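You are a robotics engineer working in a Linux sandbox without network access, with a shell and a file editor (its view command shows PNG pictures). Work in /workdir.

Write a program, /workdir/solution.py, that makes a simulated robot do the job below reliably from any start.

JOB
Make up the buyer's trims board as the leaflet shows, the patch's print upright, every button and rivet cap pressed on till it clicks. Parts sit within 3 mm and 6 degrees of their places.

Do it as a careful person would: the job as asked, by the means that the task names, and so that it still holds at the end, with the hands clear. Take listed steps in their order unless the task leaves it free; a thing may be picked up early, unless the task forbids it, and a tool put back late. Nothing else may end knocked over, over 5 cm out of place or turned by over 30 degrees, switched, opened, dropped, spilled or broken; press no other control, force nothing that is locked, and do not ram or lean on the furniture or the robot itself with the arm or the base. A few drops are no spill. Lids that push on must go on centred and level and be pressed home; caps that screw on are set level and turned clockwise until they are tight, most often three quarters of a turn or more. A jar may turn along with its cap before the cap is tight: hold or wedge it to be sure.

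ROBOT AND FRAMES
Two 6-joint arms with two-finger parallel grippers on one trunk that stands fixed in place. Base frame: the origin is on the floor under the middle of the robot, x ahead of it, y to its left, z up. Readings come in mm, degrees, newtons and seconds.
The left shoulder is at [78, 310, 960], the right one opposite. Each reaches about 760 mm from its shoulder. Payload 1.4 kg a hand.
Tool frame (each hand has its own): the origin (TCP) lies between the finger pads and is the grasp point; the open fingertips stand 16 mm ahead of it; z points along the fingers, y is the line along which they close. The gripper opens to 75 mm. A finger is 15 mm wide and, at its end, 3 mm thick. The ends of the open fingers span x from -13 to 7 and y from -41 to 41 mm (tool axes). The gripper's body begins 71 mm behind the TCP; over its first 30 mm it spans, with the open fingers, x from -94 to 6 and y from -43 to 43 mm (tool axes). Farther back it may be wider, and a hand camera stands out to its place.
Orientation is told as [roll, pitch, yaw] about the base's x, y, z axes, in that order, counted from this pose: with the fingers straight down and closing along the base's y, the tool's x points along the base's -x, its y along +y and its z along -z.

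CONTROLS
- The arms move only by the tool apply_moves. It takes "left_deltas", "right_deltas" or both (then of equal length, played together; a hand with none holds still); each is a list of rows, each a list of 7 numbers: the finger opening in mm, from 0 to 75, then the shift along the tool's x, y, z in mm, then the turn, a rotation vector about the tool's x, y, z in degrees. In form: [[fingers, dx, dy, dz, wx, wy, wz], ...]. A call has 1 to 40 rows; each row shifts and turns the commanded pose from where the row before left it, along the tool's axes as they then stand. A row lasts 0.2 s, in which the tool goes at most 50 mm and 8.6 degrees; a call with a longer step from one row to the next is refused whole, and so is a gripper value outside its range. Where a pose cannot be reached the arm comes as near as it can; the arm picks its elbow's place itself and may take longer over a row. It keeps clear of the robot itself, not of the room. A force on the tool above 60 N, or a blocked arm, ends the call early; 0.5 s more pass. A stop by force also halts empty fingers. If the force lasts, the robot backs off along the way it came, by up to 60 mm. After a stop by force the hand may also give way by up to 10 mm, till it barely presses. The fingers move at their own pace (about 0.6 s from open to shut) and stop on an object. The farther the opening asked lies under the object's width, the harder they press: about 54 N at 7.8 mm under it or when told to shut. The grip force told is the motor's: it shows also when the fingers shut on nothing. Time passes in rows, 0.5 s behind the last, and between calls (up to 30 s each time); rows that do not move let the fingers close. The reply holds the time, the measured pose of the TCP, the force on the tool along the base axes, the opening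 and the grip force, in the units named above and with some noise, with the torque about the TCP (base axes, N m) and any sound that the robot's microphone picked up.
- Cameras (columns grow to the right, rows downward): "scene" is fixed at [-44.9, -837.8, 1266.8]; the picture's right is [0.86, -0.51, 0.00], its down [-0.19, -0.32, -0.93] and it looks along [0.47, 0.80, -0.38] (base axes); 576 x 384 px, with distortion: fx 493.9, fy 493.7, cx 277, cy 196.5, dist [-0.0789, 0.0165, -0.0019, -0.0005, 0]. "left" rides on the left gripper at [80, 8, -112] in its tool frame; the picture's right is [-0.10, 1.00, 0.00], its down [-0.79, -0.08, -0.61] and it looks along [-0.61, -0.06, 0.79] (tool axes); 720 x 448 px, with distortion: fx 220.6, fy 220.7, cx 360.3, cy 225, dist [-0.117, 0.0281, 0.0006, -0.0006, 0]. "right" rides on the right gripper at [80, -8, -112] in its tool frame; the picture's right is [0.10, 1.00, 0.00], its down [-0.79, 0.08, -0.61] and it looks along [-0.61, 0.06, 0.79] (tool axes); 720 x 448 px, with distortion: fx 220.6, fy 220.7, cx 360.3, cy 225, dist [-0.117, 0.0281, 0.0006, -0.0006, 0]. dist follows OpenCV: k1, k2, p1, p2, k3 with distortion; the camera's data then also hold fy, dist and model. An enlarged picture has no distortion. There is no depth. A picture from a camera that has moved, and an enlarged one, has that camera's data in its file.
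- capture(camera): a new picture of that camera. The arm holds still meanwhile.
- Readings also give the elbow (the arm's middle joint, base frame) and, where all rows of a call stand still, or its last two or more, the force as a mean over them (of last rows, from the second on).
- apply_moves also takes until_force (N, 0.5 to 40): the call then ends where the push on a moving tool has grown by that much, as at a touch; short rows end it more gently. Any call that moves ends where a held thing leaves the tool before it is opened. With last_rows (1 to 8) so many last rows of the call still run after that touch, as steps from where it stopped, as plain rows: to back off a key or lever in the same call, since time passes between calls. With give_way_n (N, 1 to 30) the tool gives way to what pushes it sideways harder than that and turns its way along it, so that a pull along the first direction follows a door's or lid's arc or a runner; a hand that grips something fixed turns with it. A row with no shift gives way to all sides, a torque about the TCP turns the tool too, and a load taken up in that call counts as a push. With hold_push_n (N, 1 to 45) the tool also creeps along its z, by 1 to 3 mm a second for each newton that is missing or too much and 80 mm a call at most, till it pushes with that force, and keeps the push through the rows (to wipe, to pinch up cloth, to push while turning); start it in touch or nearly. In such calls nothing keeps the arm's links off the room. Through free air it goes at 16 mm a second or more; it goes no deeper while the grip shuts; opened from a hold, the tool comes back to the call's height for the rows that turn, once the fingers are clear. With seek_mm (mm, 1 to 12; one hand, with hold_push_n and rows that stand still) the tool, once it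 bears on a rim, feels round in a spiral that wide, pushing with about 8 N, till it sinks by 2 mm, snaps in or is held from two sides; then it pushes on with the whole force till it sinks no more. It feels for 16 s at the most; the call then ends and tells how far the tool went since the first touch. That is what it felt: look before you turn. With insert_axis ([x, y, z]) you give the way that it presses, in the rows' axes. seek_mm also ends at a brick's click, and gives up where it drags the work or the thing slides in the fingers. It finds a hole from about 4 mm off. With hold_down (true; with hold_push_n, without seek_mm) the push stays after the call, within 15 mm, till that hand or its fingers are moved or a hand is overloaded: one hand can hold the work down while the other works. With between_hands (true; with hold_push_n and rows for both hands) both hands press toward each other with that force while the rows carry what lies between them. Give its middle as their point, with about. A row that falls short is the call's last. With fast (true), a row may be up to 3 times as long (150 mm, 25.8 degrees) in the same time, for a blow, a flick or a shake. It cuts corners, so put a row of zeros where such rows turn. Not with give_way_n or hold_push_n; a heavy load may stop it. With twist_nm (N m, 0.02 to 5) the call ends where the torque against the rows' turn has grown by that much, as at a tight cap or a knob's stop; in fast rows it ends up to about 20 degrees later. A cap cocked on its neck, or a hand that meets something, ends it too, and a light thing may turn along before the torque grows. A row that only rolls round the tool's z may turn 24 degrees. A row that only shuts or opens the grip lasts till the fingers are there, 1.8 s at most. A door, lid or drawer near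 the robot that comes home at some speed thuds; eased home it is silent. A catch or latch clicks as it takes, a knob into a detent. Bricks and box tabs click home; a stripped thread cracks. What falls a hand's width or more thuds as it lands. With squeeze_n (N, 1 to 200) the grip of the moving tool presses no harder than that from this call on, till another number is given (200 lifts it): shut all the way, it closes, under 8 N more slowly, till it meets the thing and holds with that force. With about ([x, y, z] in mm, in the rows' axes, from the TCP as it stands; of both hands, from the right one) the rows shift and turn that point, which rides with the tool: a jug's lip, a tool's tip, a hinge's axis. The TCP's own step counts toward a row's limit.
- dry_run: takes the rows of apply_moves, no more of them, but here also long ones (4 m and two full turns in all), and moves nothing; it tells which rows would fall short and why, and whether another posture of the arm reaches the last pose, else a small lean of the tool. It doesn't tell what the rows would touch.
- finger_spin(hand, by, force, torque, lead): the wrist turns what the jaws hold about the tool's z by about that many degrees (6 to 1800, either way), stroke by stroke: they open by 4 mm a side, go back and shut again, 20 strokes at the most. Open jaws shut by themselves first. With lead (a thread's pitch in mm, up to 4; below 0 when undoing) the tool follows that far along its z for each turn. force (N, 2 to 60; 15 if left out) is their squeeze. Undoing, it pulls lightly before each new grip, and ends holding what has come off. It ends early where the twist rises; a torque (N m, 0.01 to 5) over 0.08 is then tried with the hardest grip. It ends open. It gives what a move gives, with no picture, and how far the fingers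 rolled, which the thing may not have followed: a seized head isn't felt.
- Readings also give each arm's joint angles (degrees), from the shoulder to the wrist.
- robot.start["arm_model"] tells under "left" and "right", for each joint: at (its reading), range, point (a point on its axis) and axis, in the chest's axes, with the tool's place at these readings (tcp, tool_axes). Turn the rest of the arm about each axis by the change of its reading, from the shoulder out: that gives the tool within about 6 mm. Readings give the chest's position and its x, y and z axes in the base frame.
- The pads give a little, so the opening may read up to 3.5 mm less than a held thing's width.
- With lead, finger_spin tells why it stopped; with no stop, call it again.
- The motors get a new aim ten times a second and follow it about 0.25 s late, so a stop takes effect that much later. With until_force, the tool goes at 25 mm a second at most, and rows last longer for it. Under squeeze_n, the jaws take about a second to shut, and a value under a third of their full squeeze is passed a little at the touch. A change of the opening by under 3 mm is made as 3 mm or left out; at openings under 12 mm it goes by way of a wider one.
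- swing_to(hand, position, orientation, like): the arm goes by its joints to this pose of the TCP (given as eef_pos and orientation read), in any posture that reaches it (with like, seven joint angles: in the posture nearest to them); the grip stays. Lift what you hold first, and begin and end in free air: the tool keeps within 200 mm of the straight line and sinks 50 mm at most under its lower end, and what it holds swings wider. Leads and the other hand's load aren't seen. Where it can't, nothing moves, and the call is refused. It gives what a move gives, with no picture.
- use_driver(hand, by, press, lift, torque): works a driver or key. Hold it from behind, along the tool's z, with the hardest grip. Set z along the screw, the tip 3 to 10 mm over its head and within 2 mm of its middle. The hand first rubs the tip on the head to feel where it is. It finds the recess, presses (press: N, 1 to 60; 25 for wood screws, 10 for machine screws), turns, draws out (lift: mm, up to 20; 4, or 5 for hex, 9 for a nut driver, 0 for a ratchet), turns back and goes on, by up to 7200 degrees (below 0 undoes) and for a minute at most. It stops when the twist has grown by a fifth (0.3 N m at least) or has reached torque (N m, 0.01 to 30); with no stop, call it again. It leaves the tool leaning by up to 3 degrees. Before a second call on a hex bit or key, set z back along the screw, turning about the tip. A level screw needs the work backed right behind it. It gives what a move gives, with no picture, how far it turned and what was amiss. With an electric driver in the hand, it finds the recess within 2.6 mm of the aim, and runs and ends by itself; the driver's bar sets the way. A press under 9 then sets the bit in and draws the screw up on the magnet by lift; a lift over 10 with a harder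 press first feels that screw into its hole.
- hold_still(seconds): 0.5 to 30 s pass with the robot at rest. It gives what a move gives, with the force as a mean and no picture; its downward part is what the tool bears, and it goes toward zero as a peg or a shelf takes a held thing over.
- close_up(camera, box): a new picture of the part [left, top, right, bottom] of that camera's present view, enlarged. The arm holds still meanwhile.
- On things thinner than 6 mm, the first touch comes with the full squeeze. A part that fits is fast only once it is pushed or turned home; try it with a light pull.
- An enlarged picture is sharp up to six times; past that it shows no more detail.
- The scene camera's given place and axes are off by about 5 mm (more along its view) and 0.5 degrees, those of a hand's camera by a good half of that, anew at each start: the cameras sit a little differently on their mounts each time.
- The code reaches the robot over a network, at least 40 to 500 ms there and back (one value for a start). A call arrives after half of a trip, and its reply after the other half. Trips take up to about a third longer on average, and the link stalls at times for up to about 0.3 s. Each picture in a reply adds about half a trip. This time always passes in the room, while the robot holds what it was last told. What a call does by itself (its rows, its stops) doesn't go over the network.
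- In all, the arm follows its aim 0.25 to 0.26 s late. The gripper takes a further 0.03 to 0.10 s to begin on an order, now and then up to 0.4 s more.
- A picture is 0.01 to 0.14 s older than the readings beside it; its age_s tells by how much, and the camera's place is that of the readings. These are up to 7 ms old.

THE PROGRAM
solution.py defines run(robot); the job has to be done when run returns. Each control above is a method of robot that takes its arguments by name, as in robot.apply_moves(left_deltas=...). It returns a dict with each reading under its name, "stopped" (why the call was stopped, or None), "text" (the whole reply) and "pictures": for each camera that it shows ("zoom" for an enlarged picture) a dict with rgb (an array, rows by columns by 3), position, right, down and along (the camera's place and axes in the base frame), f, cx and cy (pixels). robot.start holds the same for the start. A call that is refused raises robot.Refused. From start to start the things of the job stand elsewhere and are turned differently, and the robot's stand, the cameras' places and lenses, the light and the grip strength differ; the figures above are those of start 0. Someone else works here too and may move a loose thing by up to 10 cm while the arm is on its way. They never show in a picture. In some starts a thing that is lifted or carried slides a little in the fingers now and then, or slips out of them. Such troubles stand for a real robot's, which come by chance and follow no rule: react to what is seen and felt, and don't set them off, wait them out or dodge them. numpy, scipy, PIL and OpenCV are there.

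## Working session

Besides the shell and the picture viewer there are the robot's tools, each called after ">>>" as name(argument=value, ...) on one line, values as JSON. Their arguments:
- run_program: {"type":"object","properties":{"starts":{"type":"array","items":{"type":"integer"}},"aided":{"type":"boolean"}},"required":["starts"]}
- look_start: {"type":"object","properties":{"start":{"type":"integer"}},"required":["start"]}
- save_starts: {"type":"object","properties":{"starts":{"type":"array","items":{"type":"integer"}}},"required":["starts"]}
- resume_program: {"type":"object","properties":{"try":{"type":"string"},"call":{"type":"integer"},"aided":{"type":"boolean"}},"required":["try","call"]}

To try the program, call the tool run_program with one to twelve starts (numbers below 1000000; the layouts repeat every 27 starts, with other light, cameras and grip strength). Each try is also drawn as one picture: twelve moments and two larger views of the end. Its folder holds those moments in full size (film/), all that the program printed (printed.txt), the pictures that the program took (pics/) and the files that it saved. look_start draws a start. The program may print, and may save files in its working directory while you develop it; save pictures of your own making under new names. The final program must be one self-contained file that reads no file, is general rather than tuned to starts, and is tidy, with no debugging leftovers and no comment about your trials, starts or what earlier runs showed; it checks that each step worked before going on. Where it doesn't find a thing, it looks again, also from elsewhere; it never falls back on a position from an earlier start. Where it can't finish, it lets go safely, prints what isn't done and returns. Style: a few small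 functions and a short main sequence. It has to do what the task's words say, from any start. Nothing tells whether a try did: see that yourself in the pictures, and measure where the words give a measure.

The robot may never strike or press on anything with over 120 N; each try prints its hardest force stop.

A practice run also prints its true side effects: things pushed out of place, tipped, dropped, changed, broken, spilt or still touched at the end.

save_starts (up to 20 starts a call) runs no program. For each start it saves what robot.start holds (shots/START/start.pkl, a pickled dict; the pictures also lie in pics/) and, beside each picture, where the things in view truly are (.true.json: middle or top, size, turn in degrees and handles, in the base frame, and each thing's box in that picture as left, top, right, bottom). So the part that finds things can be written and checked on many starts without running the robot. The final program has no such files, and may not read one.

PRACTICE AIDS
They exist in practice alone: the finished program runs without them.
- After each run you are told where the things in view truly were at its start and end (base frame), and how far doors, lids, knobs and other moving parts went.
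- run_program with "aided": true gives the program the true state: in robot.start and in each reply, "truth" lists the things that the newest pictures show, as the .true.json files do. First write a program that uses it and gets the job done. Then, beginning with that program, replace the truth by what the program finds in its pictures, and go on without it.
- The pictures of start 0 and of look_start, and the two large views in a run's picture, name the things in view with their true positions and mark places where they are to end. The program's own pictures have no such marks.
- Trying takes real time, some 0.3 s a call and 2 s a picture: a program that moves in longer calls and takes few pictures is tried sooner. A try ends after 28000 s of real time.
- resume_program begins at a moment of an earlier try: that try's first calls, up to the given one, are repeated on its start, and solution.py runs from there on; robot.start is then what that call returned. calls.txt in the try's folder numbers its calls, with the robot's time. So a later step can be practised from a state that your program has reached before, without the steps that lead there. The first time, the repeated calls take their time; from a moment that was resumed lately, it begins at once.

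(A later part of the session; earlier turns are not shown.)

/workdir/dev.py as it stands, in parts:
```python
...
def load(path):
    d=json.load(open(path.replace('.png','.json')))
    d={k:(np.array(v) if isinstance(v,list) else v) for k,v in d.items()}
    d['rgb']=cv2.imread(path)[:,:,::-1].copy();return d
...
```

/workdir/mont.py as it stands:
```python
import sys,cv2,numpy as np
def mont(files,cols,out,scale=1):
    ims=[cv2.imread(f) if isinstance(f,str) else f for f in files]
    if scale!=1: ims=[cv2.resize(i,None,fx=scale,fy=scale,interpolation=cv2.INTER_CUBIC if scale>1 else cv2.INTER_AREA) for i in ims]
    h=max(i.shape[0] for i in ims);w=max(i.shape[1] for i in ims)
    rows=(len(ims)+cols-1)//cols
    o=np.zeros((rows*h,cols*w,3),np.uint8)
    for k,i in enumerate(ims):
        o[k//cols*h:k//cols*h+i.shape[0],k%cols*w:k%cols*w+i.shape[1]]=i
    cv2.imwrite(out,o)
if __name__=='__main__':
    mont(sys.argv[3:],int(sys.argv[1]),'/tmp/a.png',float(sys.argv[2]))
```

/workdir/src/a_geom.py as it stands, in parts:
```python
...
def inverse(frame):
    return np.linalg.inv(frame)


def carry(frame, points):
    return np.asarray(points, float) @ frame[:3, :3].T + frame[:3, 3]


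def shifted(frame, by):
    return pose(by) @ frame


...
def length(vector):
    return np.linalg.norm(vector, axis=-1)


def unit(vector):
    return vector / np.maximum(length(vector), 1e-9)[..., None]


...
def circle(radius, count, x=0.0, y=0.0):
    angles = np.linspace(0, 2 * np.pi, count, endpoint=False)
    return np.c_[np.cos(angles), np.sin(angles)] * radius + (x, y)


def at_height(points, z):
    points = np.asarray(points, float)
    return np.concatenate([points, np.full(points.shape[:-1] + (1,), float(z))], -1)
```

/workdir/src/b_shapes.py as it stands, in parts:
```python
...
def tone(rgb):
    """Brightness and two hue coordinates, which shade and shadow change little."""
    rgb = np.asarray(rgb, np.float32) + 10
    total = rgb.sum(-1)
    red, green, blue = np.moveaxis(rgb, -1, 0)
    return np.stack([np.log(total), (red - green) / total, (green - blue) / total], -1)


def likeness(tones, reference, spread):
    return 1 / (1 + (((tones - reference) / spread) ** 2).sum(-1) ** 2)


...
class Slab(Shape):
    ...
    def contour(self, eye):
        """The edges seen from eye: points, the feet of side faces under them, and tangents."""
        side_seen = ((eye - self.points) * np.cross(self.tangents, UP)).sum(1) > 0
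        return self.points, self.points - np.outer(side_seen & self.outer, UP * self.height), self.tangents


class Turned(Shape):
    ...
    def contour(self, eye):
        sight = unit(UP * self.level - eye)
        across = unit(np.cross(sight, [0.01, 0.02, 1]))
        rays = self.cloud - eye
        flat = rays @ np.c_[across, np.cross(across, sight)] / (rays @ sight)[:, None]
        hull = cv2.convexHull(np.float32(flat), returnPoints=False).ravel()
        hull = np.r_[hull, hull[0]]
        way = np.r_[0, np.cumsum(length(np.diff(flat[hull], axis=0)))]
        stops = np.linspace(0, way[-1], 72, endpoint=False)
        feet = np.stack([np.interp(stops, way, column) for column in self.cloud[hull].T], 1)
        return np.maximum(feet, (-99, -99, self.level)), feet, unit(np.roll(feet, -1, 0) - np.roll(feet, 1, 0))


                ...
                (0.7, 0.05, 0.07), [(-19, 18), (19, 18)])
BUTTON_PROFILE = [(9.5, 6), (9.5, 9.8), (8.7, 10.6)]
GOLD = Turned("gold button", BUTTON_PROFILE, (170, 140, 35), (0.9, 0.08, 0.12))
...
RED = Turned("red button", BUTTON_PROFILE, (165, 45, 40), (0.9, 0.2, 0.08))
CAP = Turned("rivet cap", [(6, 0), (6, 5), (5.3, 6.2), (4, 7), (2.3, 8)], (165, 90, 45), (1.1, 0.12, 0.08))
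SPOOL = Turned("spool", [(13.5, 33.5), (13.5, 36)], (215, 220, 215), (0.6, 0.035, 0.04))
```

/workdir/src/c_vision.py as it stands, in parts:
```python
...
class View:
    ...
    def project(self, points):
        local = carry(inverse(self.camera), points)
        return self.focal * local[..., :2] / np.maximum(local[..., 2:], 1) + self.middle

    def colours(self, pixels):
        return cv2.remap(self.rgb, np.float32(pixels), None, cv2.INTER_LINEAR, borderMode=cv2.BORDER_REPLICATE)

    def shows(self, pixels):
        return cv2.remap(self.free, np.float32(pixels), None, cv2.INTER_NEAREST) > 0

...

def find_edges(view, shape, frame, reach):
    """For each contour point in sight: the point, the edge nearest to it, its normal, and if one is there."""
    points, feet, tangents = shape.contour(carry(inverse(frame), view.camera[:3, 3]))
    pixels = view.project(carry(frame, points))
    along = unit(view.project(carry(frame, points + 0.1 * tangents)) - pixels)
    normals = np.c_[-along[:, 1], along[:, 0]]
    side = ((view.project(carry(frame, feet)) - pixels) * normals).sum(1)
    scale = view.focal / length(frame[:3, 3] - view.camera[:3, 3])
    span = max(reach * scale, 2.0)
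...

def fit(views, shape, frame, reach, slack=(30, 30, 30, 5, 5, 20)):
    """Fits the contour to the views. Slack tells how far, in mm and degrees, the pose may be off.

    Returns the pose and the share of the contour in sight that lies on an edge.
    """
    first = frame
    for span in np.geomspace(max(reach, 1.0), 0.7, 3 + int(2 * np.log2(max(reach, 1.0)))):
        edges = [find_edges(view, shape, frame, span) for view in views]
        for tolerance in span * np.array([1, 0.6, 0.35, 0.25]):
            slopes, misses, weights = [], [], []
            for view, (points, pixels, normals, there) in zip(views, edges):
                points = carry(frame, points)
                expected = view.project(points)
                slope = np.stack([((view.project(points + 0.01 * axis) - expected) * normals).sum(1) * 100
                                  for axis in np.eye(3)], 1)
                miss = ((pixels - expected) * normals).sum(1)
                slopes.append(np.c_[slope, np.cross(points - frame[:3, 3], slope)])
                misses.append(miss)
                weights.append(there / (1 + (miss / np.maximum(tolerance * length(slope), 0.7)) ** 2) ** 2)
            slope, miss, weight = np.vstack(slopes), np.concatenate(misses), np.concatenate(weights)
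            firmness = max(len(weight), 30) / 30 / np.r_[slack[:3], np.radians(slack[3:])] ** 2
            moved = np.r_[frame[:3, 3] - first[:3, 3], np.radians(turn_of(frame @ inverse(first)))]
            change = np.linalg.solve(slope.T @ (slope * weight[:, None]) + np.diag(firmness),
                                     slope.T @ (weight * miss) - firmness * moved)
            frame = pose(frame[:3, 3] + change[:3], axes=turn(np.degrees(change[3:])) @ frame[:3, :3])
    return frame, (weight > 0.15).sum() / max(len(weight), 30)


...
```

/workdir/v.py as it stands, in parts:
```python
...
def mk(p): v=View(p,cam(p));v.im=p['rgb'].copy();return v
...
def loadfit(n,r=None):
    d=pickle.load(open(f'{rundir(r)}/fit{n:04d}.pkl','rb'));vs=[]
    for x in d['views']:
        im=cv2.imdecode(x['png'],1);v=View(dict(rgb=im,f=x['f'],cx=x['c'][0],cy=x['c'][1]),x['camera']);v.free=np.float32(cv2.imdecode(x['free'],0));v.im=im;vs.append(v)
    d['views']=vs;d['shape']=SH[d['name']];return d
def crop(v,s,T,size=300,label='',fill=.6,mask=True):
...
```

>>> run_program(starts=[36])

```text
start 36: the program ran to its end; ended at 326 s after 272 calls; force stops 0; side effects: none; picture: runs/019_start36/film.png
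truly, at the start (base frame, mm): trims board middle [352.0, -28.0, 750.0], turned 79.0 degrees; button fly sample middle [540.0, 347.0, 750.0], turned -91.0 degrees; zip sample middle [539.0, 282.0, 752.0], turned -91.0 degrees; waistband patch middle [589.0, 197.0, 750.0], turned -91.0 degrees; pocket sample middle [496.0, 199.0, 750.0], turned -91.0 degrees; sample spool middle [444.0, -244.0, 758.0], turned -110.0 degrees; sample spool middle [394.0, -385.0, 758.0], turned -110.0 degrees; fly button middle [307.0, -301.0, 753.0], turned -110.0 degrees; fly button middle [341.0, -207.0, 753.0], turned -110.0 degrees; fly button middle [290.0, -348.0, 753.0], turned -110.0 degrees; fly button middle [324.0, -254.0, 753.0], turned -110.0 degrees; rivet cap middle [376.0, -273.0, 752.0], turned -110.0 degrees; rivet cap middle [359.0, -320.0, 752.0], turned -110.0 degrees; rivet cap middle [342.0, -367.0, 752.0], turned -110.0 degrees; rivet board middle [372.0, -298.0, 741.0], turned -110.0 degrees; leaflet middle [689.0, -475.0, 864.0], turned 77.0 degrees
truly, at the end (base frame, mm): trims board middle [352.0, -28.0, 750.0], turned 79.0 degrees; button fly sample middle [540.0, 347.0, 750.0], turned -91.0 degrees; zip sample middle [539.0, 282.0, 752.0], turned -91.0 degrees; waistband patch middle [589.0, 197.0, 750.0], turned -91.0 degrees; pocket sample middle [496.0, 199.0, 750.0], turned -91.0 degrees; sample spool middle [375.0, 61.0, 761.0], turned -68.0 degrees; sample spool middle [391.0, -384.0, 758.0], turned -109.0 degrees; fly button middle [304.0, -300.0, 753.0], turned -109.0 degrees; fly button middle [338.0, -206.0, 753.0], turned -109.0 degrees; fly button middle [288.0, -347.0, 753.0], turned -109.0 degrees; fly button middle [381.0, -130.0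, 753.0], turned -93.0 degrees; rivet cap middle [312.0, -1.0, 747.0], turned -65.0 degrees; rivet cap middle [404.0, -79.0, 753.0], turned -72.0 degrees; rivet cap middle [340.0, -366.0, 752.0], turned -109.0 degrees; sample rest middle [538.0, 262.0, 739.0], turned -91.0 degrees; leaflet middle [718.0, -30.0, 864.0], turned -103.0 degrees
```

```bash
cd /workdir && cat $(ls -d runs/* | tail -1)/log.txt | cut -c1-200
```

```text
[2] ===== rivet cap 10 (0, 0)
[4] on tray 0.88 [25.04 -5.28 18.68]
[5] err 0.96 [3.31 4.2  3.85]
[6] err 0.96 [ 1.06 -1.62  0.17]
[7] err 0.99 [-0.97 -0.02 -0.65]
[8] down 0.85 [ 2.33 -0.09 17.78] want [ 2.09 -0.   16.49]
[9] lifted 0.84 [ 1.82  0.19 17.25] 10.6
[12] hover 0.92 1.00 H [ 1.88  0.18 17.14] off [ 3.04 -6.05 19.83] slope 0.9 B [356.  -24.7 738.8] f [-0.4 -0.4  1. ]
[14] hover 0.92 1.00 H [ 1.85  0.17 17.19] off [ 0.23  0.94 12.44] slope 0.2 B [355.6 -25.3 739.1] f [ 0.  -0.7  1.3]
[16] hover 0.92 1.00 H [ 1.89  0.17 17.14] off [-0.88  0.36 13.21] slope 0.2 B [355.6 -25.2 739.2] f [ 0.6 -0.7  2.3]
[18] hover 0.93 1.00 H [ 1.71  0.2  17.37] off [ 0.06  0.11 12.39] slope 0.2 B [355.8 -25.4 739.1] f [ 0.4 -0.2  2. ]
[20] hover 0.91 1.00 H [ 1.78  0.18 17.29] off [-0.18  0.39 13.13] slope 0.1 B [355.9 -25.6 739.1] f [ 0.2 -0.7  1. ]
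[22] down 0.94 1.00 H [ 1.9   0.15 17.07] off [ 1.52 -0.16  6.16] slope 0.5 B [355.6 -25.  738.9] f [1.4 0.9 1.5]
[24] press 2 0.93 0.94 H [ 2.02  0.14 16.9 ] off [1.21 0.15 4.25] slope 0.4 B [355.4 -25.4 738.9] f [-0.2  0.3  4.9]
[26] press 4 0.95 0.94 H [ 2.1   0.13 16.77] off [1.14 0.16 4.38] slope 0.4 B [355.2 -25.6 738.7] f [1.7 0.7 6. ]
[28] press 8 0.95 0.94 H [ 2.14  0.11 16.71] off [1.16 0.21 4.38] slope 0.4 B [354.9 -25.7 738.3] f [ 0.2 -1.9 10.1]
[30] press 12 0.94 0.97 H [ 2.19  0.12 16.65] off [1.29 0.22 4.36] slope 0.4 B [355.1 -25.8 738. ] f [ 2.   1.  14.2]
[32] press 16 0.92 0.94 H [ 2.22  0.11 16.6 ] off [1.47 0.24 4.42] slope 0.5 B [355.2 -26.3 737.6] f [-0.3  0.1 18.6]
[34] press 22 0.95 0.94 H [ 2.1   0.14 15.79] off [1.58 0.22 4.37] slope 0.5 B [355.  -26.6 737.2] f [-0.7 -1.5 22.8]
[36] press 28 0.93 1.00 H [ 2.4   0.11 15.38] off [1.18 0.2  4.65] slope 0.5 B [352.4 -28.2 735.4] f [-1.  -1.6 28.5]
[38] press 35 0.93 1.00 H [ 2.25  0.11 15.55] off [1.34 0.24 4.47] slope 0.6 B [350.7 -29.4 731.3] f [-2.  -2.1 32.9]
[40] eased 0.31 0.97 H [ 2.16  0.11 15.65] off [ 1.86 -0.43 13.83] slope 2.7 B [355.3 -25.1 729.9] f [-1.2 -1.2  2. ]
[42] open 0.95 0.82 H [ 1.87 -0.23 15.67] off [1.22 0.56 4.52] slope 0.3 B [355.8 -25.3 739. ] f [-2.5 -1.6  1.3]
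[44] end 0.9027777777777778 [-39.03 -61.1    4.7 ]
[44] ===== red button 10 (0, 0)
[46] on tray 0.99 [-24.98 -59.92  17.71]
[47] err 0.72 [3.46 2.99 2.08]
[48] err 0.67 [-0.94  0.12 -0.29]
[49] down 0.36 [ 2.23  0.11 19.54] want [ 2.52  0.   18.95]
[50] lifted 0.22 [ 2.85  0.03 18.5 ] 17.6
[53] hover 0.88 0.33 H [ 2.83  0.05 18.56] off [ 2.48 -4.   18.03] slope 0.6 B [359.4 -26.7 738.2] f [-0.3 -0.5  0.9]
[55] hover 0.88 0.36 H [ 2.78 -0.04 18.67] off [ 0.72  0.71 13.37] slope 0.0 B [359.1 -27.1 738.5] f [0.6 0.  0.9]
[57] hover 0.88 0.34 H [ 2.67  0.25 18.82] off [ 0.48  0.58 13.2 ] slope 0.1 B [359.1 -27.  738.5] f [0.1 0.  0.7]
[59] hover 0.88 0.42 H [ 2.64  0.09 18.91] off [ 0.27 -0.08 12.28] slope 0.1 B [359.1 -27.2 738.5] f [ 0.9 -0.1  0.7]
[61] hover 0.88 0.40 H [ 2.6   0.13 19.  ] off [ 0.58  0.42 12.14] slope 0.2 B [359.3 -27.2 738.5] f [ 0.  -0.3  1.5]
[63] down 0.88 0.43 H [ 2.57  0.23 19.11] off [0.84 0.28 4.54] slope 0.2 B [359.  -27.  738.6] f [ 0.2 -0.4  2.2]
[65] press 2 0.88 0.43 H [ 2.52  0.2  19.19] off [0.93 0.3  4.43] slope 0.2 B [359.  -27.2 738.4] f [-0.4 -0.5  3.3]
[67] press 4 0.88 0.43 H [ 2.44  0.23 19.32] off [1.06 0.37 4.25] slope 0.3 B [358.9 -27.2 738.3] f [-1.1 -1.2  6.5]
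[69] press 8 0.88 0.44 H [ 2.36  0.2  19.44] off [1.23 0.33 4.03] slope 0.3 B [358.9 -27.5 738. ] f [0.8 0.2 9.3]
[71] press 12 0.88 0.47 H [ 2.2   0.21 19.66] off [1.56 0.51 2.9 ] slope 0.3 B [358.8 -27.6 737.6] f [-0.6  0.5 12.5]
[73] press 16 0.87 0.45 H [ 2.07  0.31 19.82] off [1.69 0.69 2.66] slope 0.2 B [358.7 -28.  737.4] f [-1.5 -0.9 15.8]
[75] press 22 0.88 0.45 H [ 1.83  0.34 19.98] off [1.87 0.97 2.4 ] slope 0.2 B [358.1 -28.1 737. ] f [ 1.3 -0.3 22.8]
[77] press 28 0.87 0.45 H [ 0.62  0.45 19.47] off [3.09 0.78 1.06] slope 0.2 B [356.9 -28.8 736.3] f [-0.1 -0.3 25.8]
[79] press 35 0.87 0.45 H [ 0.51  0.44 19.63] off [3.19 0.8  0.8 ] slope 0.2 B [354.  -30.9 732. ] f [-0.2  0.6 31. ]
[81] eased 0.30 0.45 H [ 0.41  0.46 19.79] off [8.78 4.49 4.17] slope 1.7 B [354.1 -33.2 735. ] f [-2.7 -1.2 -0.5]
[83] open 0.32 0.43 H [ 0.36  0.22 19.46] off [8.11 7.03 2.29] slope 2.2 B [354.5 -35.5 737.7] f [-1.  -0.5 -0.1]
[85] end 0.06944444444444445 [-92.77 -47.51   4.47]
[85] ===== rivet cap 25 (0, 0)
[87] on tray 0.89 [-25.15  -5.2   18.12]
[88] err 0.86 [3.18 5.04 3.72]
[89] err 0.83 [-0.62 -0.43  0.78]
[90] down 0.82 [ 2.59 -0.91 17.52] want [ 2.63  0.   17.36]
[91] lifted 0.91 [ 2.66  0.25 18.06] 10.8
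[94] hover 0.90 0.97 H [ 3.17  0.31 17.15] off [ 0.66 -1.14 17.77] slope 0.7 B [354.9 -34.9 737.6] f [ 0.4 -0.1  1.6]
[96] hover 0.90 1.00 H [ 3.48  0.31 16.74] off [ 0.42 -2.05 14.05] slope 0.4 B [354.  -34.4 737.7] f [0.9 0.3 2.1]
[98] hover 0.89 0.94 H [ 3.57  0.3  16.54] off [-0.63 -0.42 12.42] slope 0.4 B [353.6 -34.1 737.6] f [0.8 0.1 1. ]
[100] hover 0.89 0.94 H [ 3.6   0.32 16.54] off [-0.4   0.24 13.48] slope 0.3 B [354.  -34.5 737.7] f [-0.3 -0.3  0.6]
[102] hover 0.89 0.91 H [ 3.64  0.32 16.48] off [-0.42  0.47 13.01] slope 0.3 B [353.7 -34.3 737.7] f [0.6 0.2 1.8]
[104] down 0.87 0.94 H [ 3.73  0.28 16.29] off [ 1.32 -0.03  4.97] slope 0.3 B [354.1 -34.5 737.6] f [ 0.  -0.2  3.1]
[106] press 2 0.88 1.00 H [ 4.31  0.26 15.54] off [ 0.76 -0.    5.33] slope 0.5 B [353.8 -34.5 737.4] f [-1.  -0.3  5. ]
[108] press 4 0.88 0.97 H [ 4.4   0.23 15.32] off [ 0.72 -0.05  5.47] slope 0.5 B [353.5 -34.5 737.3] f [ 0.  -1.1  6. ]
[110] press 8 0.88 0.97 H [ 4.61  0.18 15.01] off [0.6  0.1  5.48] slope 0.6 B [353.3 -35.1 737.2] f [ 0.  -0.3 12.7]
[112] press 12 0.89 0.97 H [ 4.76  0.17 14.77] off [0.26 0.12 5.68] slope 0.6 B [353.3 -35.2 737.1] f [-0.3 -1.  12.4]
[114] press 16 0.89 0.97 H [ 4.7   0.16 14.86] off [0.34 0.12 5.67] slope 0.5 B [353.3 -35.1 737.1] f [-0.7 -2.3 12. ]
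[116] press 22 0.87 0.94 H [ 4.76  0.16 14.77] off [0.24 0.12 5.73] slope 0.5 B [353.3 -35.1 737.1] f [-1.8 -0.9 12. ]
[118] press 28 0.87 1.00 H [ 4.84  0.16 14.64] off [0.12 0.12 5.81] slope 0.5 B [353.3 -35.1 737.1] f [-1.2 -1.5 12.1]
[120] press 35 0.86 0.97 H [ 4.86  0.17 14.61] off [0.07 0.13 5.84] slope 0.5 B [353.3 -35.1 737. ] f [-0.6 -0.7 11.5]
[122] eased 0.95 0.62 H [ 4.82 -0.13 14.67] off [59.49 -1.61 52.77] slope 14.7 B [354.2 -31.3 737.5] f [ 0.6  0.1 -2.2]
[124] open 0.94 0.00 H [ 4.82 -0.13 14.67] off [59.79 -1.63 52.99] slope 14.8 B [354.4 -31.4 737.4] f [ 0.4 -0.6 -0.9]
[126] end 0.0 [-40.  73.   4.]
[126] ===== spool 10 (0, 0)
[128] on tray 1.0 [-74.34  49.62  11.74]
[129] err 1.0 [4.31 2.59 5.92]
[130] err 0.74 [-0.01  0.12 -0.28]
[131] down 0.42 [ 6.04 -0.16 40.15] want [ 6.17  0.   39.64]
[132] lifted 0.44 [ 5.08  0.01 39.04] 25.8
[135] hover 0.95 0.48 H [ 4.92  0.01 39.31] off [ 2.62 -5.39 38.59] slope 1.1 B [348.9 -29.6 741.2] f [ 0.1 -0.5  1. ]
[137] hover 0.95 0.48 H [ 4.76  0.04 39.58] off [-0.75 -0.09 29.  ] slope 0.3 B [348.9 -29.9 741.7] f [0.6 0.4 1.9]
[139] hover 0.95 0.48 H [ 4.63  0.05 39.82] off [ 0.16 -1.2  30.72] slope 0.5 B [348.9 -29.7 741.5] f [0.6 0.7 1.1]
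[141] hover 0.95 0.48 H [ 4.5   0.06 40.03] off [-0.47  1.94 30.68] slope 0.1 B [348.4 -29.7 741.7] f [ 1.5 -0.2  0.6]
[143] hover 0.95 0.48 H [ 4.4   0.08 40.2 ] off [ 0.22 -0.13 29.03] slope 0.3 B [348.9 -29.8 741.7] f [0.2 0.7 0.4]
[145] down 0.95 0.48 H [ 4.29  0.09 40.38] off [0.7  0.5  2.08] slope 0.6 B [348.7 -29.4 741.4] f [ 0.4 -0.3  0.4]
[147] press 2 0.96 0.48 H [ 4.17  0.12 40.55] off [ 0.83  0.41 -1.44] slope 0.6 B [348.1 -29.3 741.3] f [1.  0.1 2.6]
[149] eased 0.95 0.48 H [ 4.07  0.13 40.72] off [ 0.94  0.47 -1.59] slope 0.5 B [348.2 -29.3 741.5] f [-0.4 -2.1  1.1]
[151] open 0.94 0.47 H [ 3.76  0.28 40.83] off [ 1.29  0.71 -1.64] slope 0.5 B [348.2 -29.2 741.5] f [-1.7 -3.3  1.5]
[153] end 1.0 [91.64 -5.3   0.58]
```

```bash
cd /workdir && ls runs/019_start36 | grep -v fit; sed -n '55,66p' runs/019_start36/calls.txt | cut -c1-250; grep -i -c 'click\|sound' runs/019_start36/calls.txt; python3 v.py 019 300 22 24 38 42 44 46 47 49 50 63 79 85 104 120 122 130 131 145
```

```text
calls.txt
film
film.png
log.txt
pics
printed.txt
solution.py
55 68.4 s close_up
56 68.7 s close_up
57 70.4 s apply_moves
58 70.5 s close_up
59 70.8 s close_up
60 72.5 s apply_moves
61 72.6 s close_up
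62 72.9 s close_up
63 75.0 s apply_moves
64 75.2 s close_up
65 75.4 s close_up
66 77.5 s apply_moves
0
```

View /tmp/a.png

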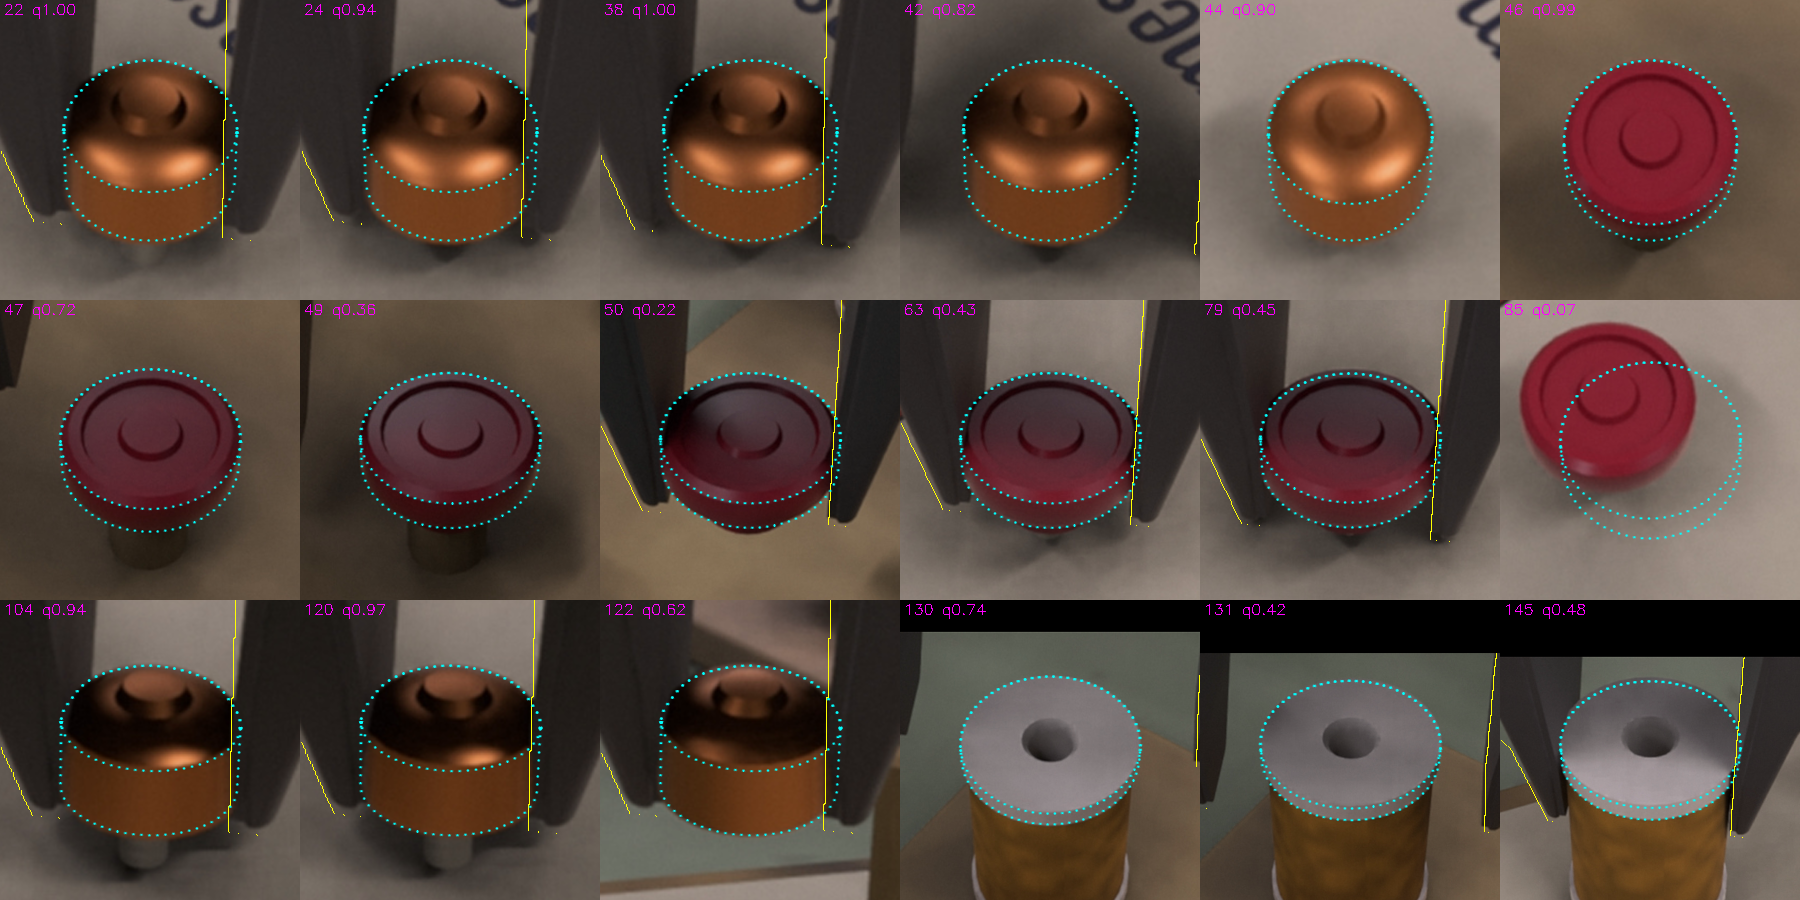

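```bash
cd /workdir && python3 - <<'E'
s=open('/workdir/src/c_vision.py').read()
a=s.index('def find_edges');b=s.index('def fit(')
new='''def colour_step(upper, lower, seen, band, spread):
    """How much the pixels before and after each place on the lines look like the thing itself."""
    own = np.median(tone(upper[seen, :band]), axis=(0, 1))
    before = np.float32([[1] * band + [0] * (band + 1)]) / band
    return (cv2.filter2D(likeness(tone(upper), own, spread), -1, before),
            cv2.filter2D(likeness(tone(lower), own, spread), -1, before[:, ::-1]))


def common_shift(score, normals, offsets, span):
    """The one shift of the whole contour that scores best, as its part along each normal."""
    steps = offsets[abs(offsets) <= span]
    shifts = np.stack(np.meshgrid(steps, steps), -1).reshape(-1, 2)
    parts = shifts[length(shifts) <= span] @ normals.T
    columns = np.int32((parts - offsets[0]) / (offsets[1] - offsets[0]) + 0.5)
    return parts[score[np.arange(len(score)), columns].sum(1).argmax()]


def find_edges(view, shape, frame, reach):
    """For each contour point in sight: the point, the edge nearest to it, its normal, and if one is there."""
    points, feet, tangents = shape.contour(carry(inverse(frame), view.camera[:3, 3]))
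    pixels = view.project(carry(frame, points))
    along = unit(view.project(carry(frame, points + 0.1 * tangents)) - pixels)
    normals = np.c_[-along[:, 1], along[:, 0]]
    side = ((view.project(carry(frame, feet)) - pixels) * normals).sum(1)
    scale = view.focal / length(frame[:3, 3] - view.camera[:3, 3])
    span = max(reach * scale, 2.0)
    step = max(0.5, span / 16)
    band = int(max(0.6 * span, 1.1 * scale, 2.0) / step)
    half = int(span / step) + band
    offsets = np.arange(-half, half + 1) * step
    upper = pixels[:, None] + offsets[:, None] * normals[:, None]
    lower = upper + (side[:, None] * normals)[:, None]
    shown = view.shows(upper) & view.shows(lower)
    seen = shown[:, abs(offsets) <= max(2.0, step)].all(1)
    if not seen.any():
        return points[seen], pixels[seen], normals[seen], seen[seen]
    upper, lower = view.colours(upper), view.colours(lower)
    sharp = sum(np.log1p((length(np.gradient(line, axis=1)) / min(step, 1.5) / (2 + 0.04 * line.mean(-1))) ** 2)
                for line in (upper, lower))
    if shape.round:
        score = np.tanh(sharp / 2) * shown
        nearness = (offsets - common_shift(score, normals, offsets, span)[:, None]) / max(span / 6, 0.25 * scale)
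    else:
        within, beyond = colour_step(upper, lower, seen, band, shape.spread)
        score = (within - beyond) / 2 + np.tanh(sharp / 4) * (within - beyond / 2)
        nearness = offsets / span
    rows = np.arange(len(points))
    rough = (score * np.exp(-0.5 * nearness ** 2) * (abs(offsets) <= span)).argmax(1)
    peak = (sharp * (abs(offsets - offsets[rough, None]) <= 1.5)).argmax(1).clip(2, len(offsets) - 3)
    around = peak[:, None] + np.arange(-2, 3)
    weights = sharp[rows[:, None], around]
    weights = weights - 0.9 * weights.min(1, keepdims=True) + 1e-6
    offset = (offsets[around] * weights).sum(1) / weights.sum(1)
    there = (score[rows, rough] > 0.2) & shown[rows, peak]
    return points[seen], (pixels + offset[:, None] * normals)[seen], normals[seen], there[seen]


'''
open('/workdir/src/c_vision.py','w').write(s[:a]+new+s[b:])
E
cat > t7.py <<'E'
from v import *
out=[];rng=np.random.default_rng(0)
for n in map(int,sys.argv[2:]):
    d=loadfit(n,sys.argv[1]);v=d['views'][0];S=d['shape'];res=[]
    for k in range(8):
        T,q=fit([v],S,shifted(d['T'],rng.normal(size=3)*(k>0)*1.2),4,(10,10,10)+(.01,)*3)
        res.append((*(T-d['T'])[:3,3],q))
        if k==0: out.append(crop(v,S,T,300,f'{n} {q:.2f}'))
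    res=np.array(res);print(n,S.name,'first',res[0],'sd',res.std(0),'ray %.2f'%(res[0,:3]@unit(d['T'][:3,3]-v.camera[:3,3])))
mont(out,6,'/tmp/a.png')
E
python3 t7.py 019 4 8 9 24 42 44 46 47 49 50 63 79 104 120 128 130 131 145
```

```text
4 rivet cap first [-0.22 -0.01  0.37  0.88] sd [0.04 0.01 0.07 0.01] ray -0.43
8 rivet cap first [ 0.07  0.01 -0.06  0.99] sd [0.02 0.   0.02 0.  ] ray 0.09
9 rivet cap first [-0.02 -0.02  0.02  1.  ] sd [1.78 3.05 3.62 0.17] ray -0.03
24 rivet cap first [ 5.43  6.61 -8.97  0.67] sd [5.57 4.15 6.91 0.06] ray 12.27
42 rivet cap first [ 0.09  0.07 -0.11  0.89] sd [1.37 1.15 3.88 0.05] ray 0.16
44 rivet cap first [-0.03 -0.01  0.05  0.92] sd [1.58 1.21 2.86 0.1 ] ray -0.06
46 red button first [-0.01 -0.    0.02  0.99] sd [0.01 0.   0.03 0.01] ray -0.03
47 red button first [-0.04 -0.01  0.07  0.99] sd [0.01 0.   0.02 0.  ] ray -0.08
49 red button first [-0.25 -0.08  0.31  0.96] sd [0.01 0.   0.01 0.01] ray -0.40
50 red button first [ 0.41  0.3  -0.52  0.9 ] sd [2.16 0.74 2.49 0.14] ray 0.70
63 red button first [-0.46 -0.28  0.62  0.98] sd [0.01 0.01 0.01 0.  ] ray -0.82
79 red button first [ 2.81  1.8  -3.87  0.82] sd [3.46 2.25 4.76 0.08] ray 5.11
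104 rivet cap first [ 2.77  3.69 -2.65  0.97] sd [5.86 5.61 4.16 0.22] ray 5.32
120 rivet cap first [ 4.08  5.38 -3.86  0.97] sd [4.09 1.65 2.18 0.1 ] ray 7.77
128 spool first [-0.04 -0.02  0.07  1.  ] sd [0.   0.   0.01 0.  ] ray -0.08
130 spool first [-0.08 -0.01  0.16  1.  ] sd [0.01 0.   0.01 0.  ] ray -0.18
131 spool first [-0.6  -0.27  0.92  0.96] sd [0.01 0.   0.01 0.01] ray -1.13
145 spool first [-1.57 -1.98  2.93  0.98] sd [0.01 0.01 0.01 0.01] ray -3.86
```

View /tmp/a.png

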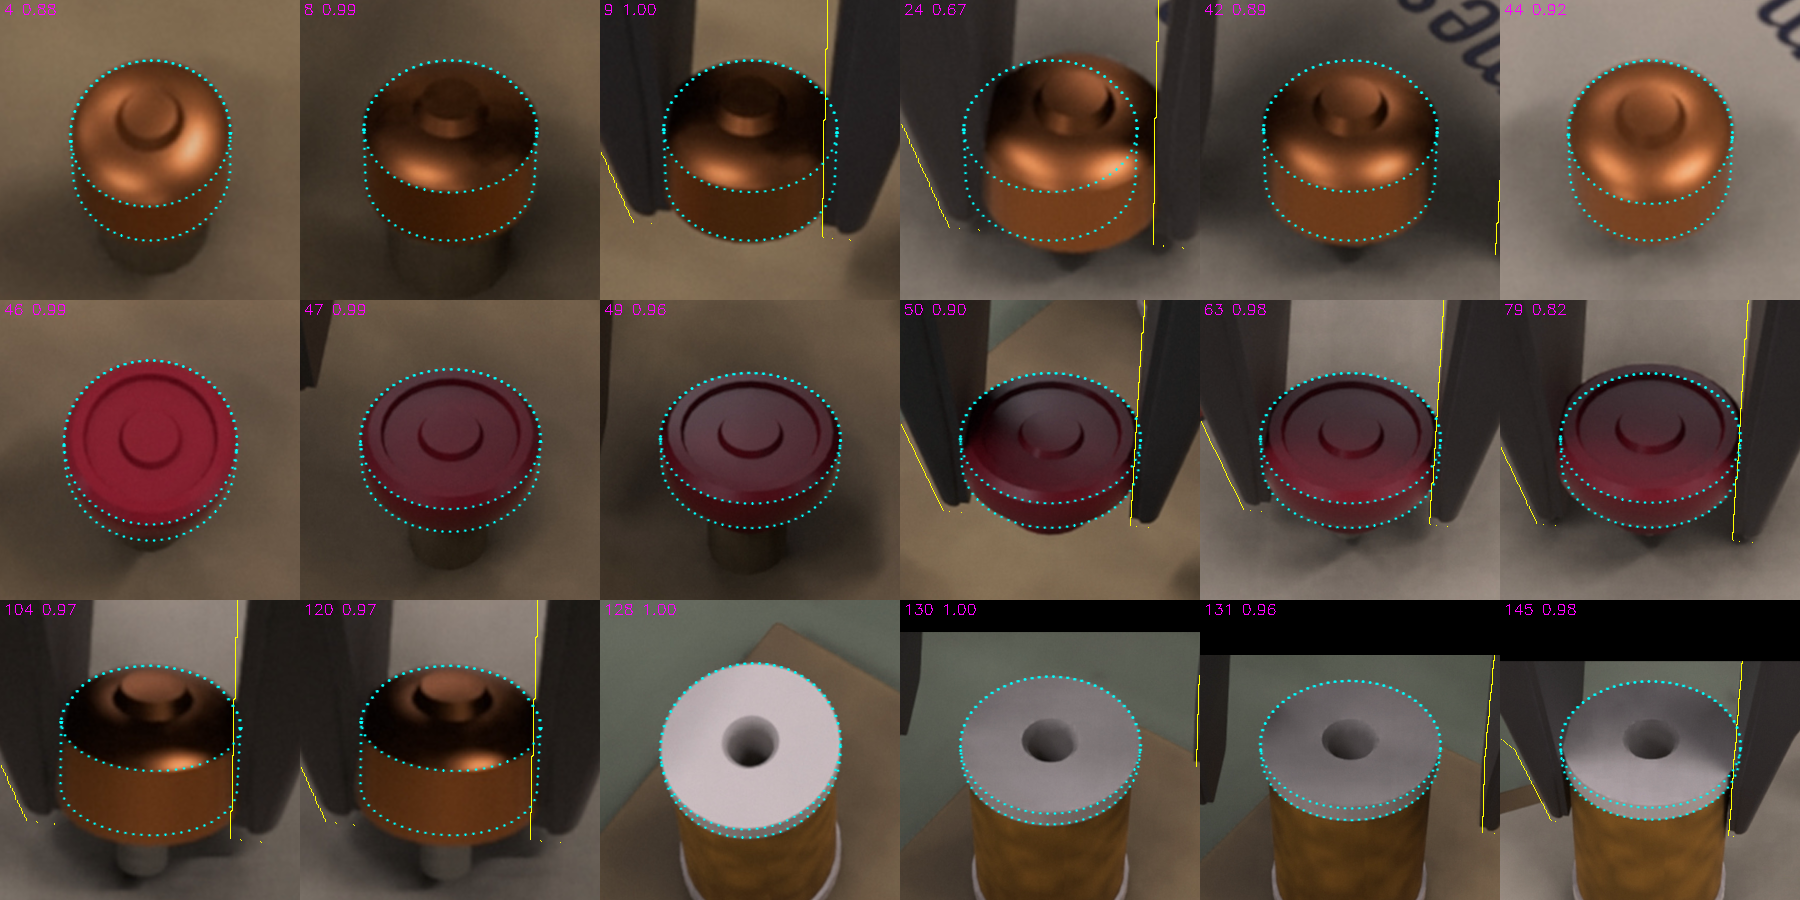

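```bash
cd /workdir && python3 - <<'E'
s=open('/workdir/src/c_vision.py').read()
a=s.index('def colour_step');b=s.index('def fit(')
new='''def steepness(lines, step):
    return length(np.gradient(lines, axis=1)) / min(step, 1.5) / (2 + 0.04 * lines.mean(-1))


def slab_edges(shape, upper, lower, seen, step, band):
    """Scores the places along the lines where the slab's own colour ends, and their sharpness."""
    own = np.median(tone(upper[seen, :band]), axis=(0, 1)) if seen.any() else shape.tone
    before = np.float32([[1] * band + [0] * (band + 1)]) / band
    within = cv2.filter2D(likeness(tone(upper), own, shape.spread), -1, before)
    beyond = cv2.filter2D(likeness(tone(lower), own, shape.spread), -1, before[:, ::-1])
    sharp = np.log1p(steepness(upper, step) ** 2) + np.log1p(steepness(lower, step) ** 2)
    return (within - beyond) / 2 + np.tanh(sharp / 4) * (within - beyond / 2), sharp


def glossy_edges(lines, step):
    """Scores crisp steps whatever their colours, and passes over the soft rims of highlights."""
    sharp = steepness(lines, step)
    crisp = sharp / (0.15 + cv2.GaussianBlur(sharp, (0, 1), 5 / step))
    return np.tanh((crisp - 0.8).clip(0)), sharp


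def common_shift(score, normals, offsets, span):
    """The one shift of the whole contour that scores best, as its part along each normal."""
    steps = offsets[abs(offsets) <= span]
    shifts = np.stack(np.meshgrid(steps, steps), -1).reshape(-1, 2)
    parts = shifts[length(shifts) <= span] @ normals.T
    columns = np.int32((parts - offsets[0]) / (offsets[1] - offsets[0]) + 0.5)
    return parts[score[np.arange(len(score)), columns].sum(1).argmax()]


def find_edges(view, shape, frame, reach):
    """For each contour point in sight: the point, the edge nearest to it, its normal, and if one is there."""
    points, feet, tangents = shape.contour(carry(inverse(frame), view.camera[:3, 3]))
    pixels = view.project(carry(frame, points))
    along = unit(view.project(carry(frame, points + 0.1 * tangents)) - pixels)
    normals = np.c_[-along[:, 1], along[:, 0]]
    side = ((view.project(carry(frame, feet)) - pixels) * normals).sum(1)
    scale = view.focal / length(frame[:3, 3] - view.camera[:3, 3])
    span = max(reach * scale, 2.0)
    step = max(0.5, span / (40 if shape.round else 16))
    band = int(max(0.6 * span, 1.1 * scale, 2.0) / step)
    half = int(span / step) + band
    offsets = np.arange(-half, half + 1) * step
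    upper = pixels[:, None] + offsets[:, None] * normals[:, None]
    lower = upper + (side[:, None] * normals)[:, None]
    shown = view.shows(upper) & view.shows(lower)
    seen = shown[:, abs(offsets) <= max(2.0, step)].all(1)
    if shape.round:
        score, sharp = glossy_edges(view.colours(lower), step)
        remoteness = (offsets - common_shift(score * shown, normals, offsets, span)[:, None]) / 2.5
    else:
        score, sharp = slab_edges(shape, view.colours(upper), view.colours(lower), seen, step, band)
        remoteness = offsets / span
    rows = np.arange(len(points))
    rough = ((score + 0.02) * np.exp(-0.5 * remoteness ** 2) * (abs(offsets) <= span)).argmax(1)
    peak = (sharp * (abs(offsets - offsets[rough, None]) <= 1.5)).argmax(1).clip(2, len(offsets) - 3)
    around = peak[:, None] + np.arange(-2, 3)
    weights = sharp[rows[:, None], around]
    weights = weights - 0.9 * weights.min(1, keepdims=True) + 1e-6
    offset = (offsets[around] * weights).sum(1) / weights.sum(1)
    there = (score[rows, rough] > 0.2) & shown[rows, peak]
    return points[seen], (pixels + offset[:, None] * normals)[seen], normals[seen], there[seen]


'''
open('/workdir/src/c_vision.py','w').write(s[:a]+new+s[b:])
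s=open('/workdir/src/b_shapes.py').read()
s=s.replace("BUTTON_PROFILE = [(9.5, 6), (9.5, 9.8), (8.7, 10.6)]","BUTTON_PROFILE = [(9.5, 6), (9.5, 9.8), (8.7, 10.6), (5, 0)]")
open('/workdir/src/b_shapes.py','w').write(s)
E
python3 t7.py 019 4 8 9 24 42 44 46 47 49 50 63 79 104 120 128 130 131 145
```

```text
4 rivet cap first [-0.4  -0.02  0.65  0.79] sd [0.05 0.   0.08 0.01] ray -0.76
8 rivet cap first [-0.87 -0.02  0.81  0.79] sd [0.02 0.   0.02 0.  ] ray -1.19
9 rivet cap first [-0.82 -0.03  0.86  1.  ] sd [0.03 0.   0.03 0.  ] ray -1.19
24 rivet cap first [-1.24 -0.95  1.53  1.  ] sd [2.5  2.04 3.81 0.1 ] ray -2.18
42 rivet cap first [-0.78 -0.61  0.89  0.78] sd [0.03 0.02 0.04 0.01] ray -1.32
44 rivet cap first [-0.11 -0.08  0.2   0.82] sd [0.02 0.02 0.04 0.  ] ray -0.24
46 red button first [ 1.06  0.31 -1.86  0.79] sd [0.03 0.01 0.06 0.01] ray 2.16
47 red button first [ 1.02  0.33 -1.06  0.85] sd [0.02 0.01 0.02 0.01] ray 1.50
49 red button first [ 1.05  0.26 -0.86  0.83] sd [0.26 0.33 1.67 0.12] ray 1.36
50 red button first [ 1.19  0.49 -1.31  0.88] sd [0.01 0.   0.01 0.01] ray 1.83
63 red button first [ 0.51  0.32 -0.43  0.91] sd [3.74 2.4  4.27 0.07] ray 0.72
79 red button first [-1.73 -1.11  2.59  0.9 ] sd [1.46 0.94 2.09 0.04] ray -3.30
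104 rivet cap first [-1.35 -1.89  1.34  0.97] sd [5.86 7.76 6.7  0.14] ray -2.68
120 rivet cap first [-0.2  -0.38  0.23  0.97] sd [0.03 0.03 0.02 0.  ] ray -0.48
128 spool first [-0.35 -0.13  0.54  0.96] sd [0.01 0.   0.01 0.01] ray -0.65
130 spool first [-0.61 -0.18  0.68  0.94] sd [0.01 0.   0.01 0.01] ray -0.92
131 spool first [-0.86 -0.35  1.15  0.9 ] sd [0.01 0.   0.01 0.01] ray -1.47
145 spool first [-1.57 -1.99  2.94  1.  ] sd [0. 0. 0. 0.] ray -3.87
```

View /tmp/a.png

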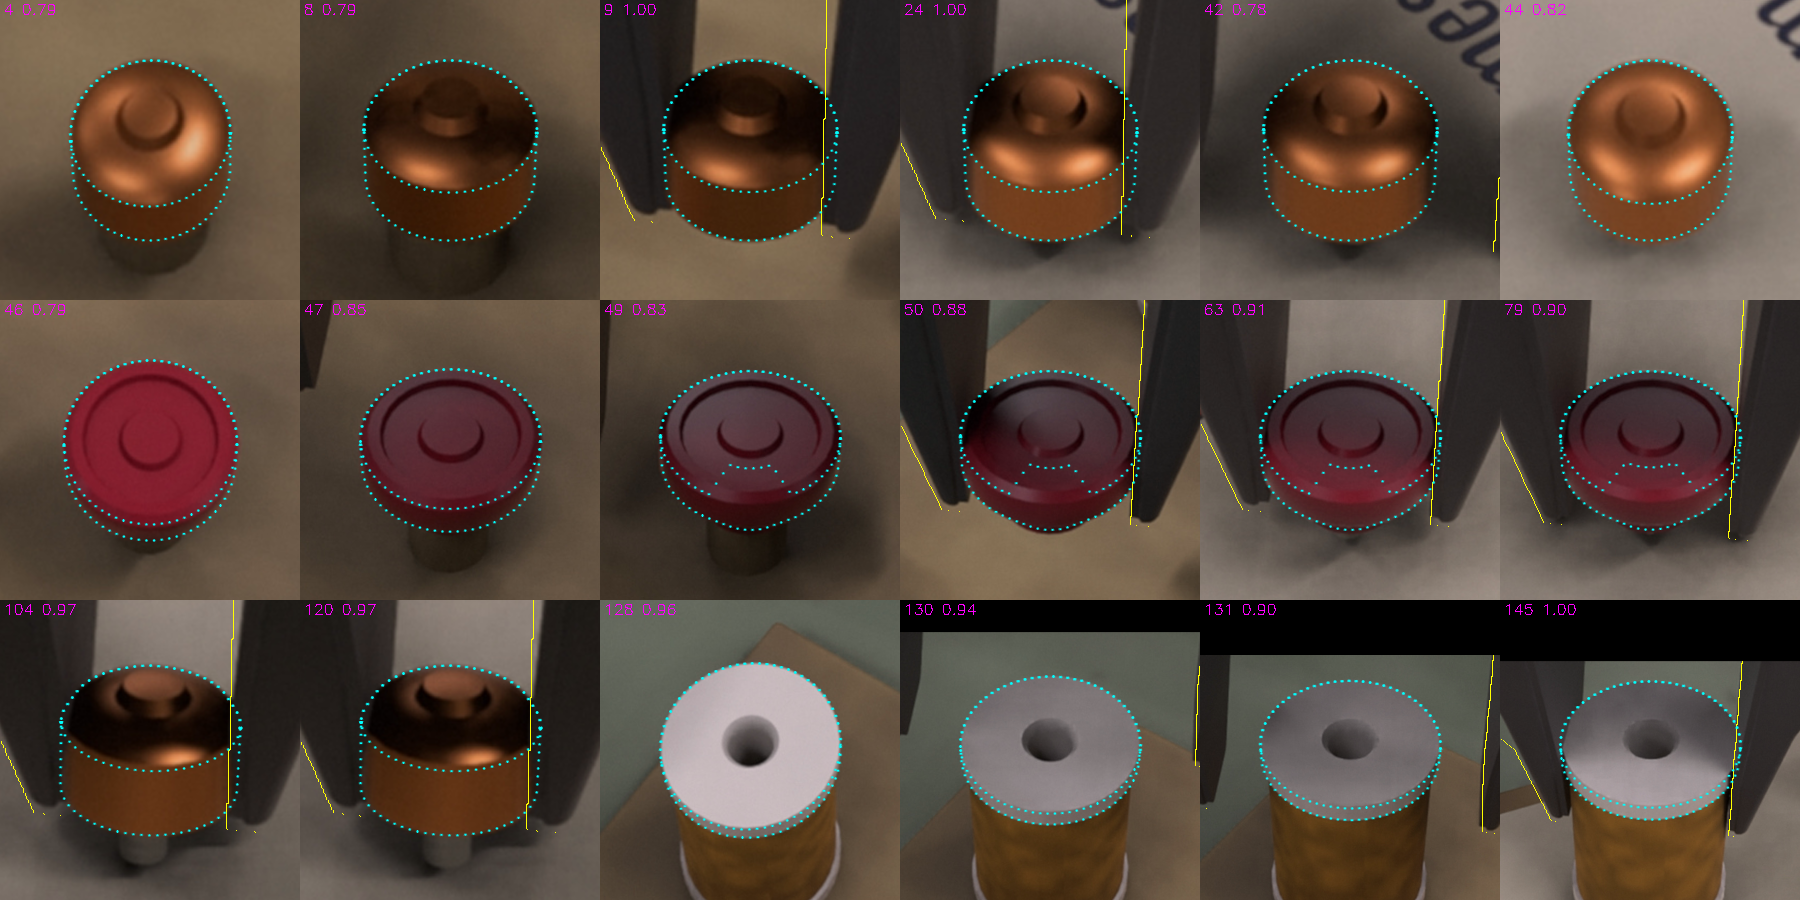

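```bash
cd /workdir && python3 - <<'E'
s=open('/workdir/src/b_shapes.py').read()
s=s.replace("return np.maximum(feet, (-99, -99, self.level)), feet, unit(np.roll(feet, -1, 0) - np.roll(feet, 1, 0))","return rim, rim, unit(np.roll(rim, -1, 0) - np.roll(rim, 1, 0))").replace("feet = np.stack([np.interp","rim = np.stack([np.interp")
open('/workdir/src/b_shapes.py','w').write(s)
E
cat > t8.py <<'E'
from v import *
from scipy.optimize import least_squares
def cal(S,ns,mk,p0,run='019'):
    D=[]
    for n in ns:
        d=loadfit(n,run);v=d['views'][0];T,q=fit([v],S,d['T'],3,(10,10,10)+(.01,)*3)
        P,u,nn,th=find_edges(v,S,T,.7);D.append((v,T,u[th]))
    def res(x,split=False):
        prof=mk(x[:len(p0)]);cl=np.vstack([at_height(circle(r,180),z) for r,z in prof]);out=[]
        for k,(v,T,u) in enumerate(D):
            p=v.project(carry(shifted(T,x[len(p0)+3*k:][:3]),cl));h=p[cv2.convexHull(np.float32(p),returnPoints=False).ravel()]
            t=unit(np.roll(h,-1,0)-h);nrm=np.c_[t[:,1],-t[:,0]]
            out.append((u@nrm.T-(h*nrm).sum(1)).max(1))
        return out if split else np.concatenate(out+[(x[:len(p0)]-p0)*1])
    x0=np.r_[p0,np.zeros(3*len(D))]+1e-3
    r=least_squares(res,x0,loss='cauchy',f_scale=.5,diff_step=None,x_scale=1)
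    print(S.name,r.x[:len(p0)],'rms',np.median(abs(res(x0))).round(2),np.median(abs(r.fun)).round(2),'ray',np.array([r.x[len(p0)+3*k:][:3]@unit(T[:3,3]-v.camera[:3,3]) for k,(v,T,u) in enumerate(D)]))
cal(CAP,[4,5,6,7,8,9,12,42,44,87,88,89,90,91,94],lambda p:[(6,0),(6,p[0]),(5.3,p[1]),(4,p[2]),(p[3],p[4])],np.array([5,6.2,7,2.3,8]))
cal(RED,[46,47,48,49,50,53,63],lambda p:[(9.5,p[0]),(9.5,p[1]),(p[2],10.6),(5,p[3])],np.array([6,9.8,8.7,0]))
cal(SPOOL,[128,129,130,131,132,135,153],lambda p:[(13.5,p[0]),(13.5,36)],np.array([33.5]))
E
python3 t8.py; python3 -c "
import json
for t in json.load(open('/workdir/shots/0/pics/000_scene.true.json'))[:16] if isinstance(json.load(open('/workdir/shots/0/pics/000_scene.true.json')),list) else []: print(t.get('name'),t.get('size'))" 2>&1 | sort -u | head -20
```

```text
rivet cap [5.75 6.56 7.   2.3  8.  ] rms 0.37 0.16 ray [4.36 2.92 2.71 2.79 2.71 3.06 3.15 2.79 4.22 4.04 2.66 2.58 2.8  3.34 3.49]
red button [ 6.26  9.85  8.75 -0.35] rms 0.38 0.29 ray [-0.93 -0.44 -0.43 -0.48 -0.44 -0.4  -0.95]
spool [32.84] rms 0.37 0.15 ray [1.51 1.67 1.75 1.73 2.42 2.38 1.72]
```

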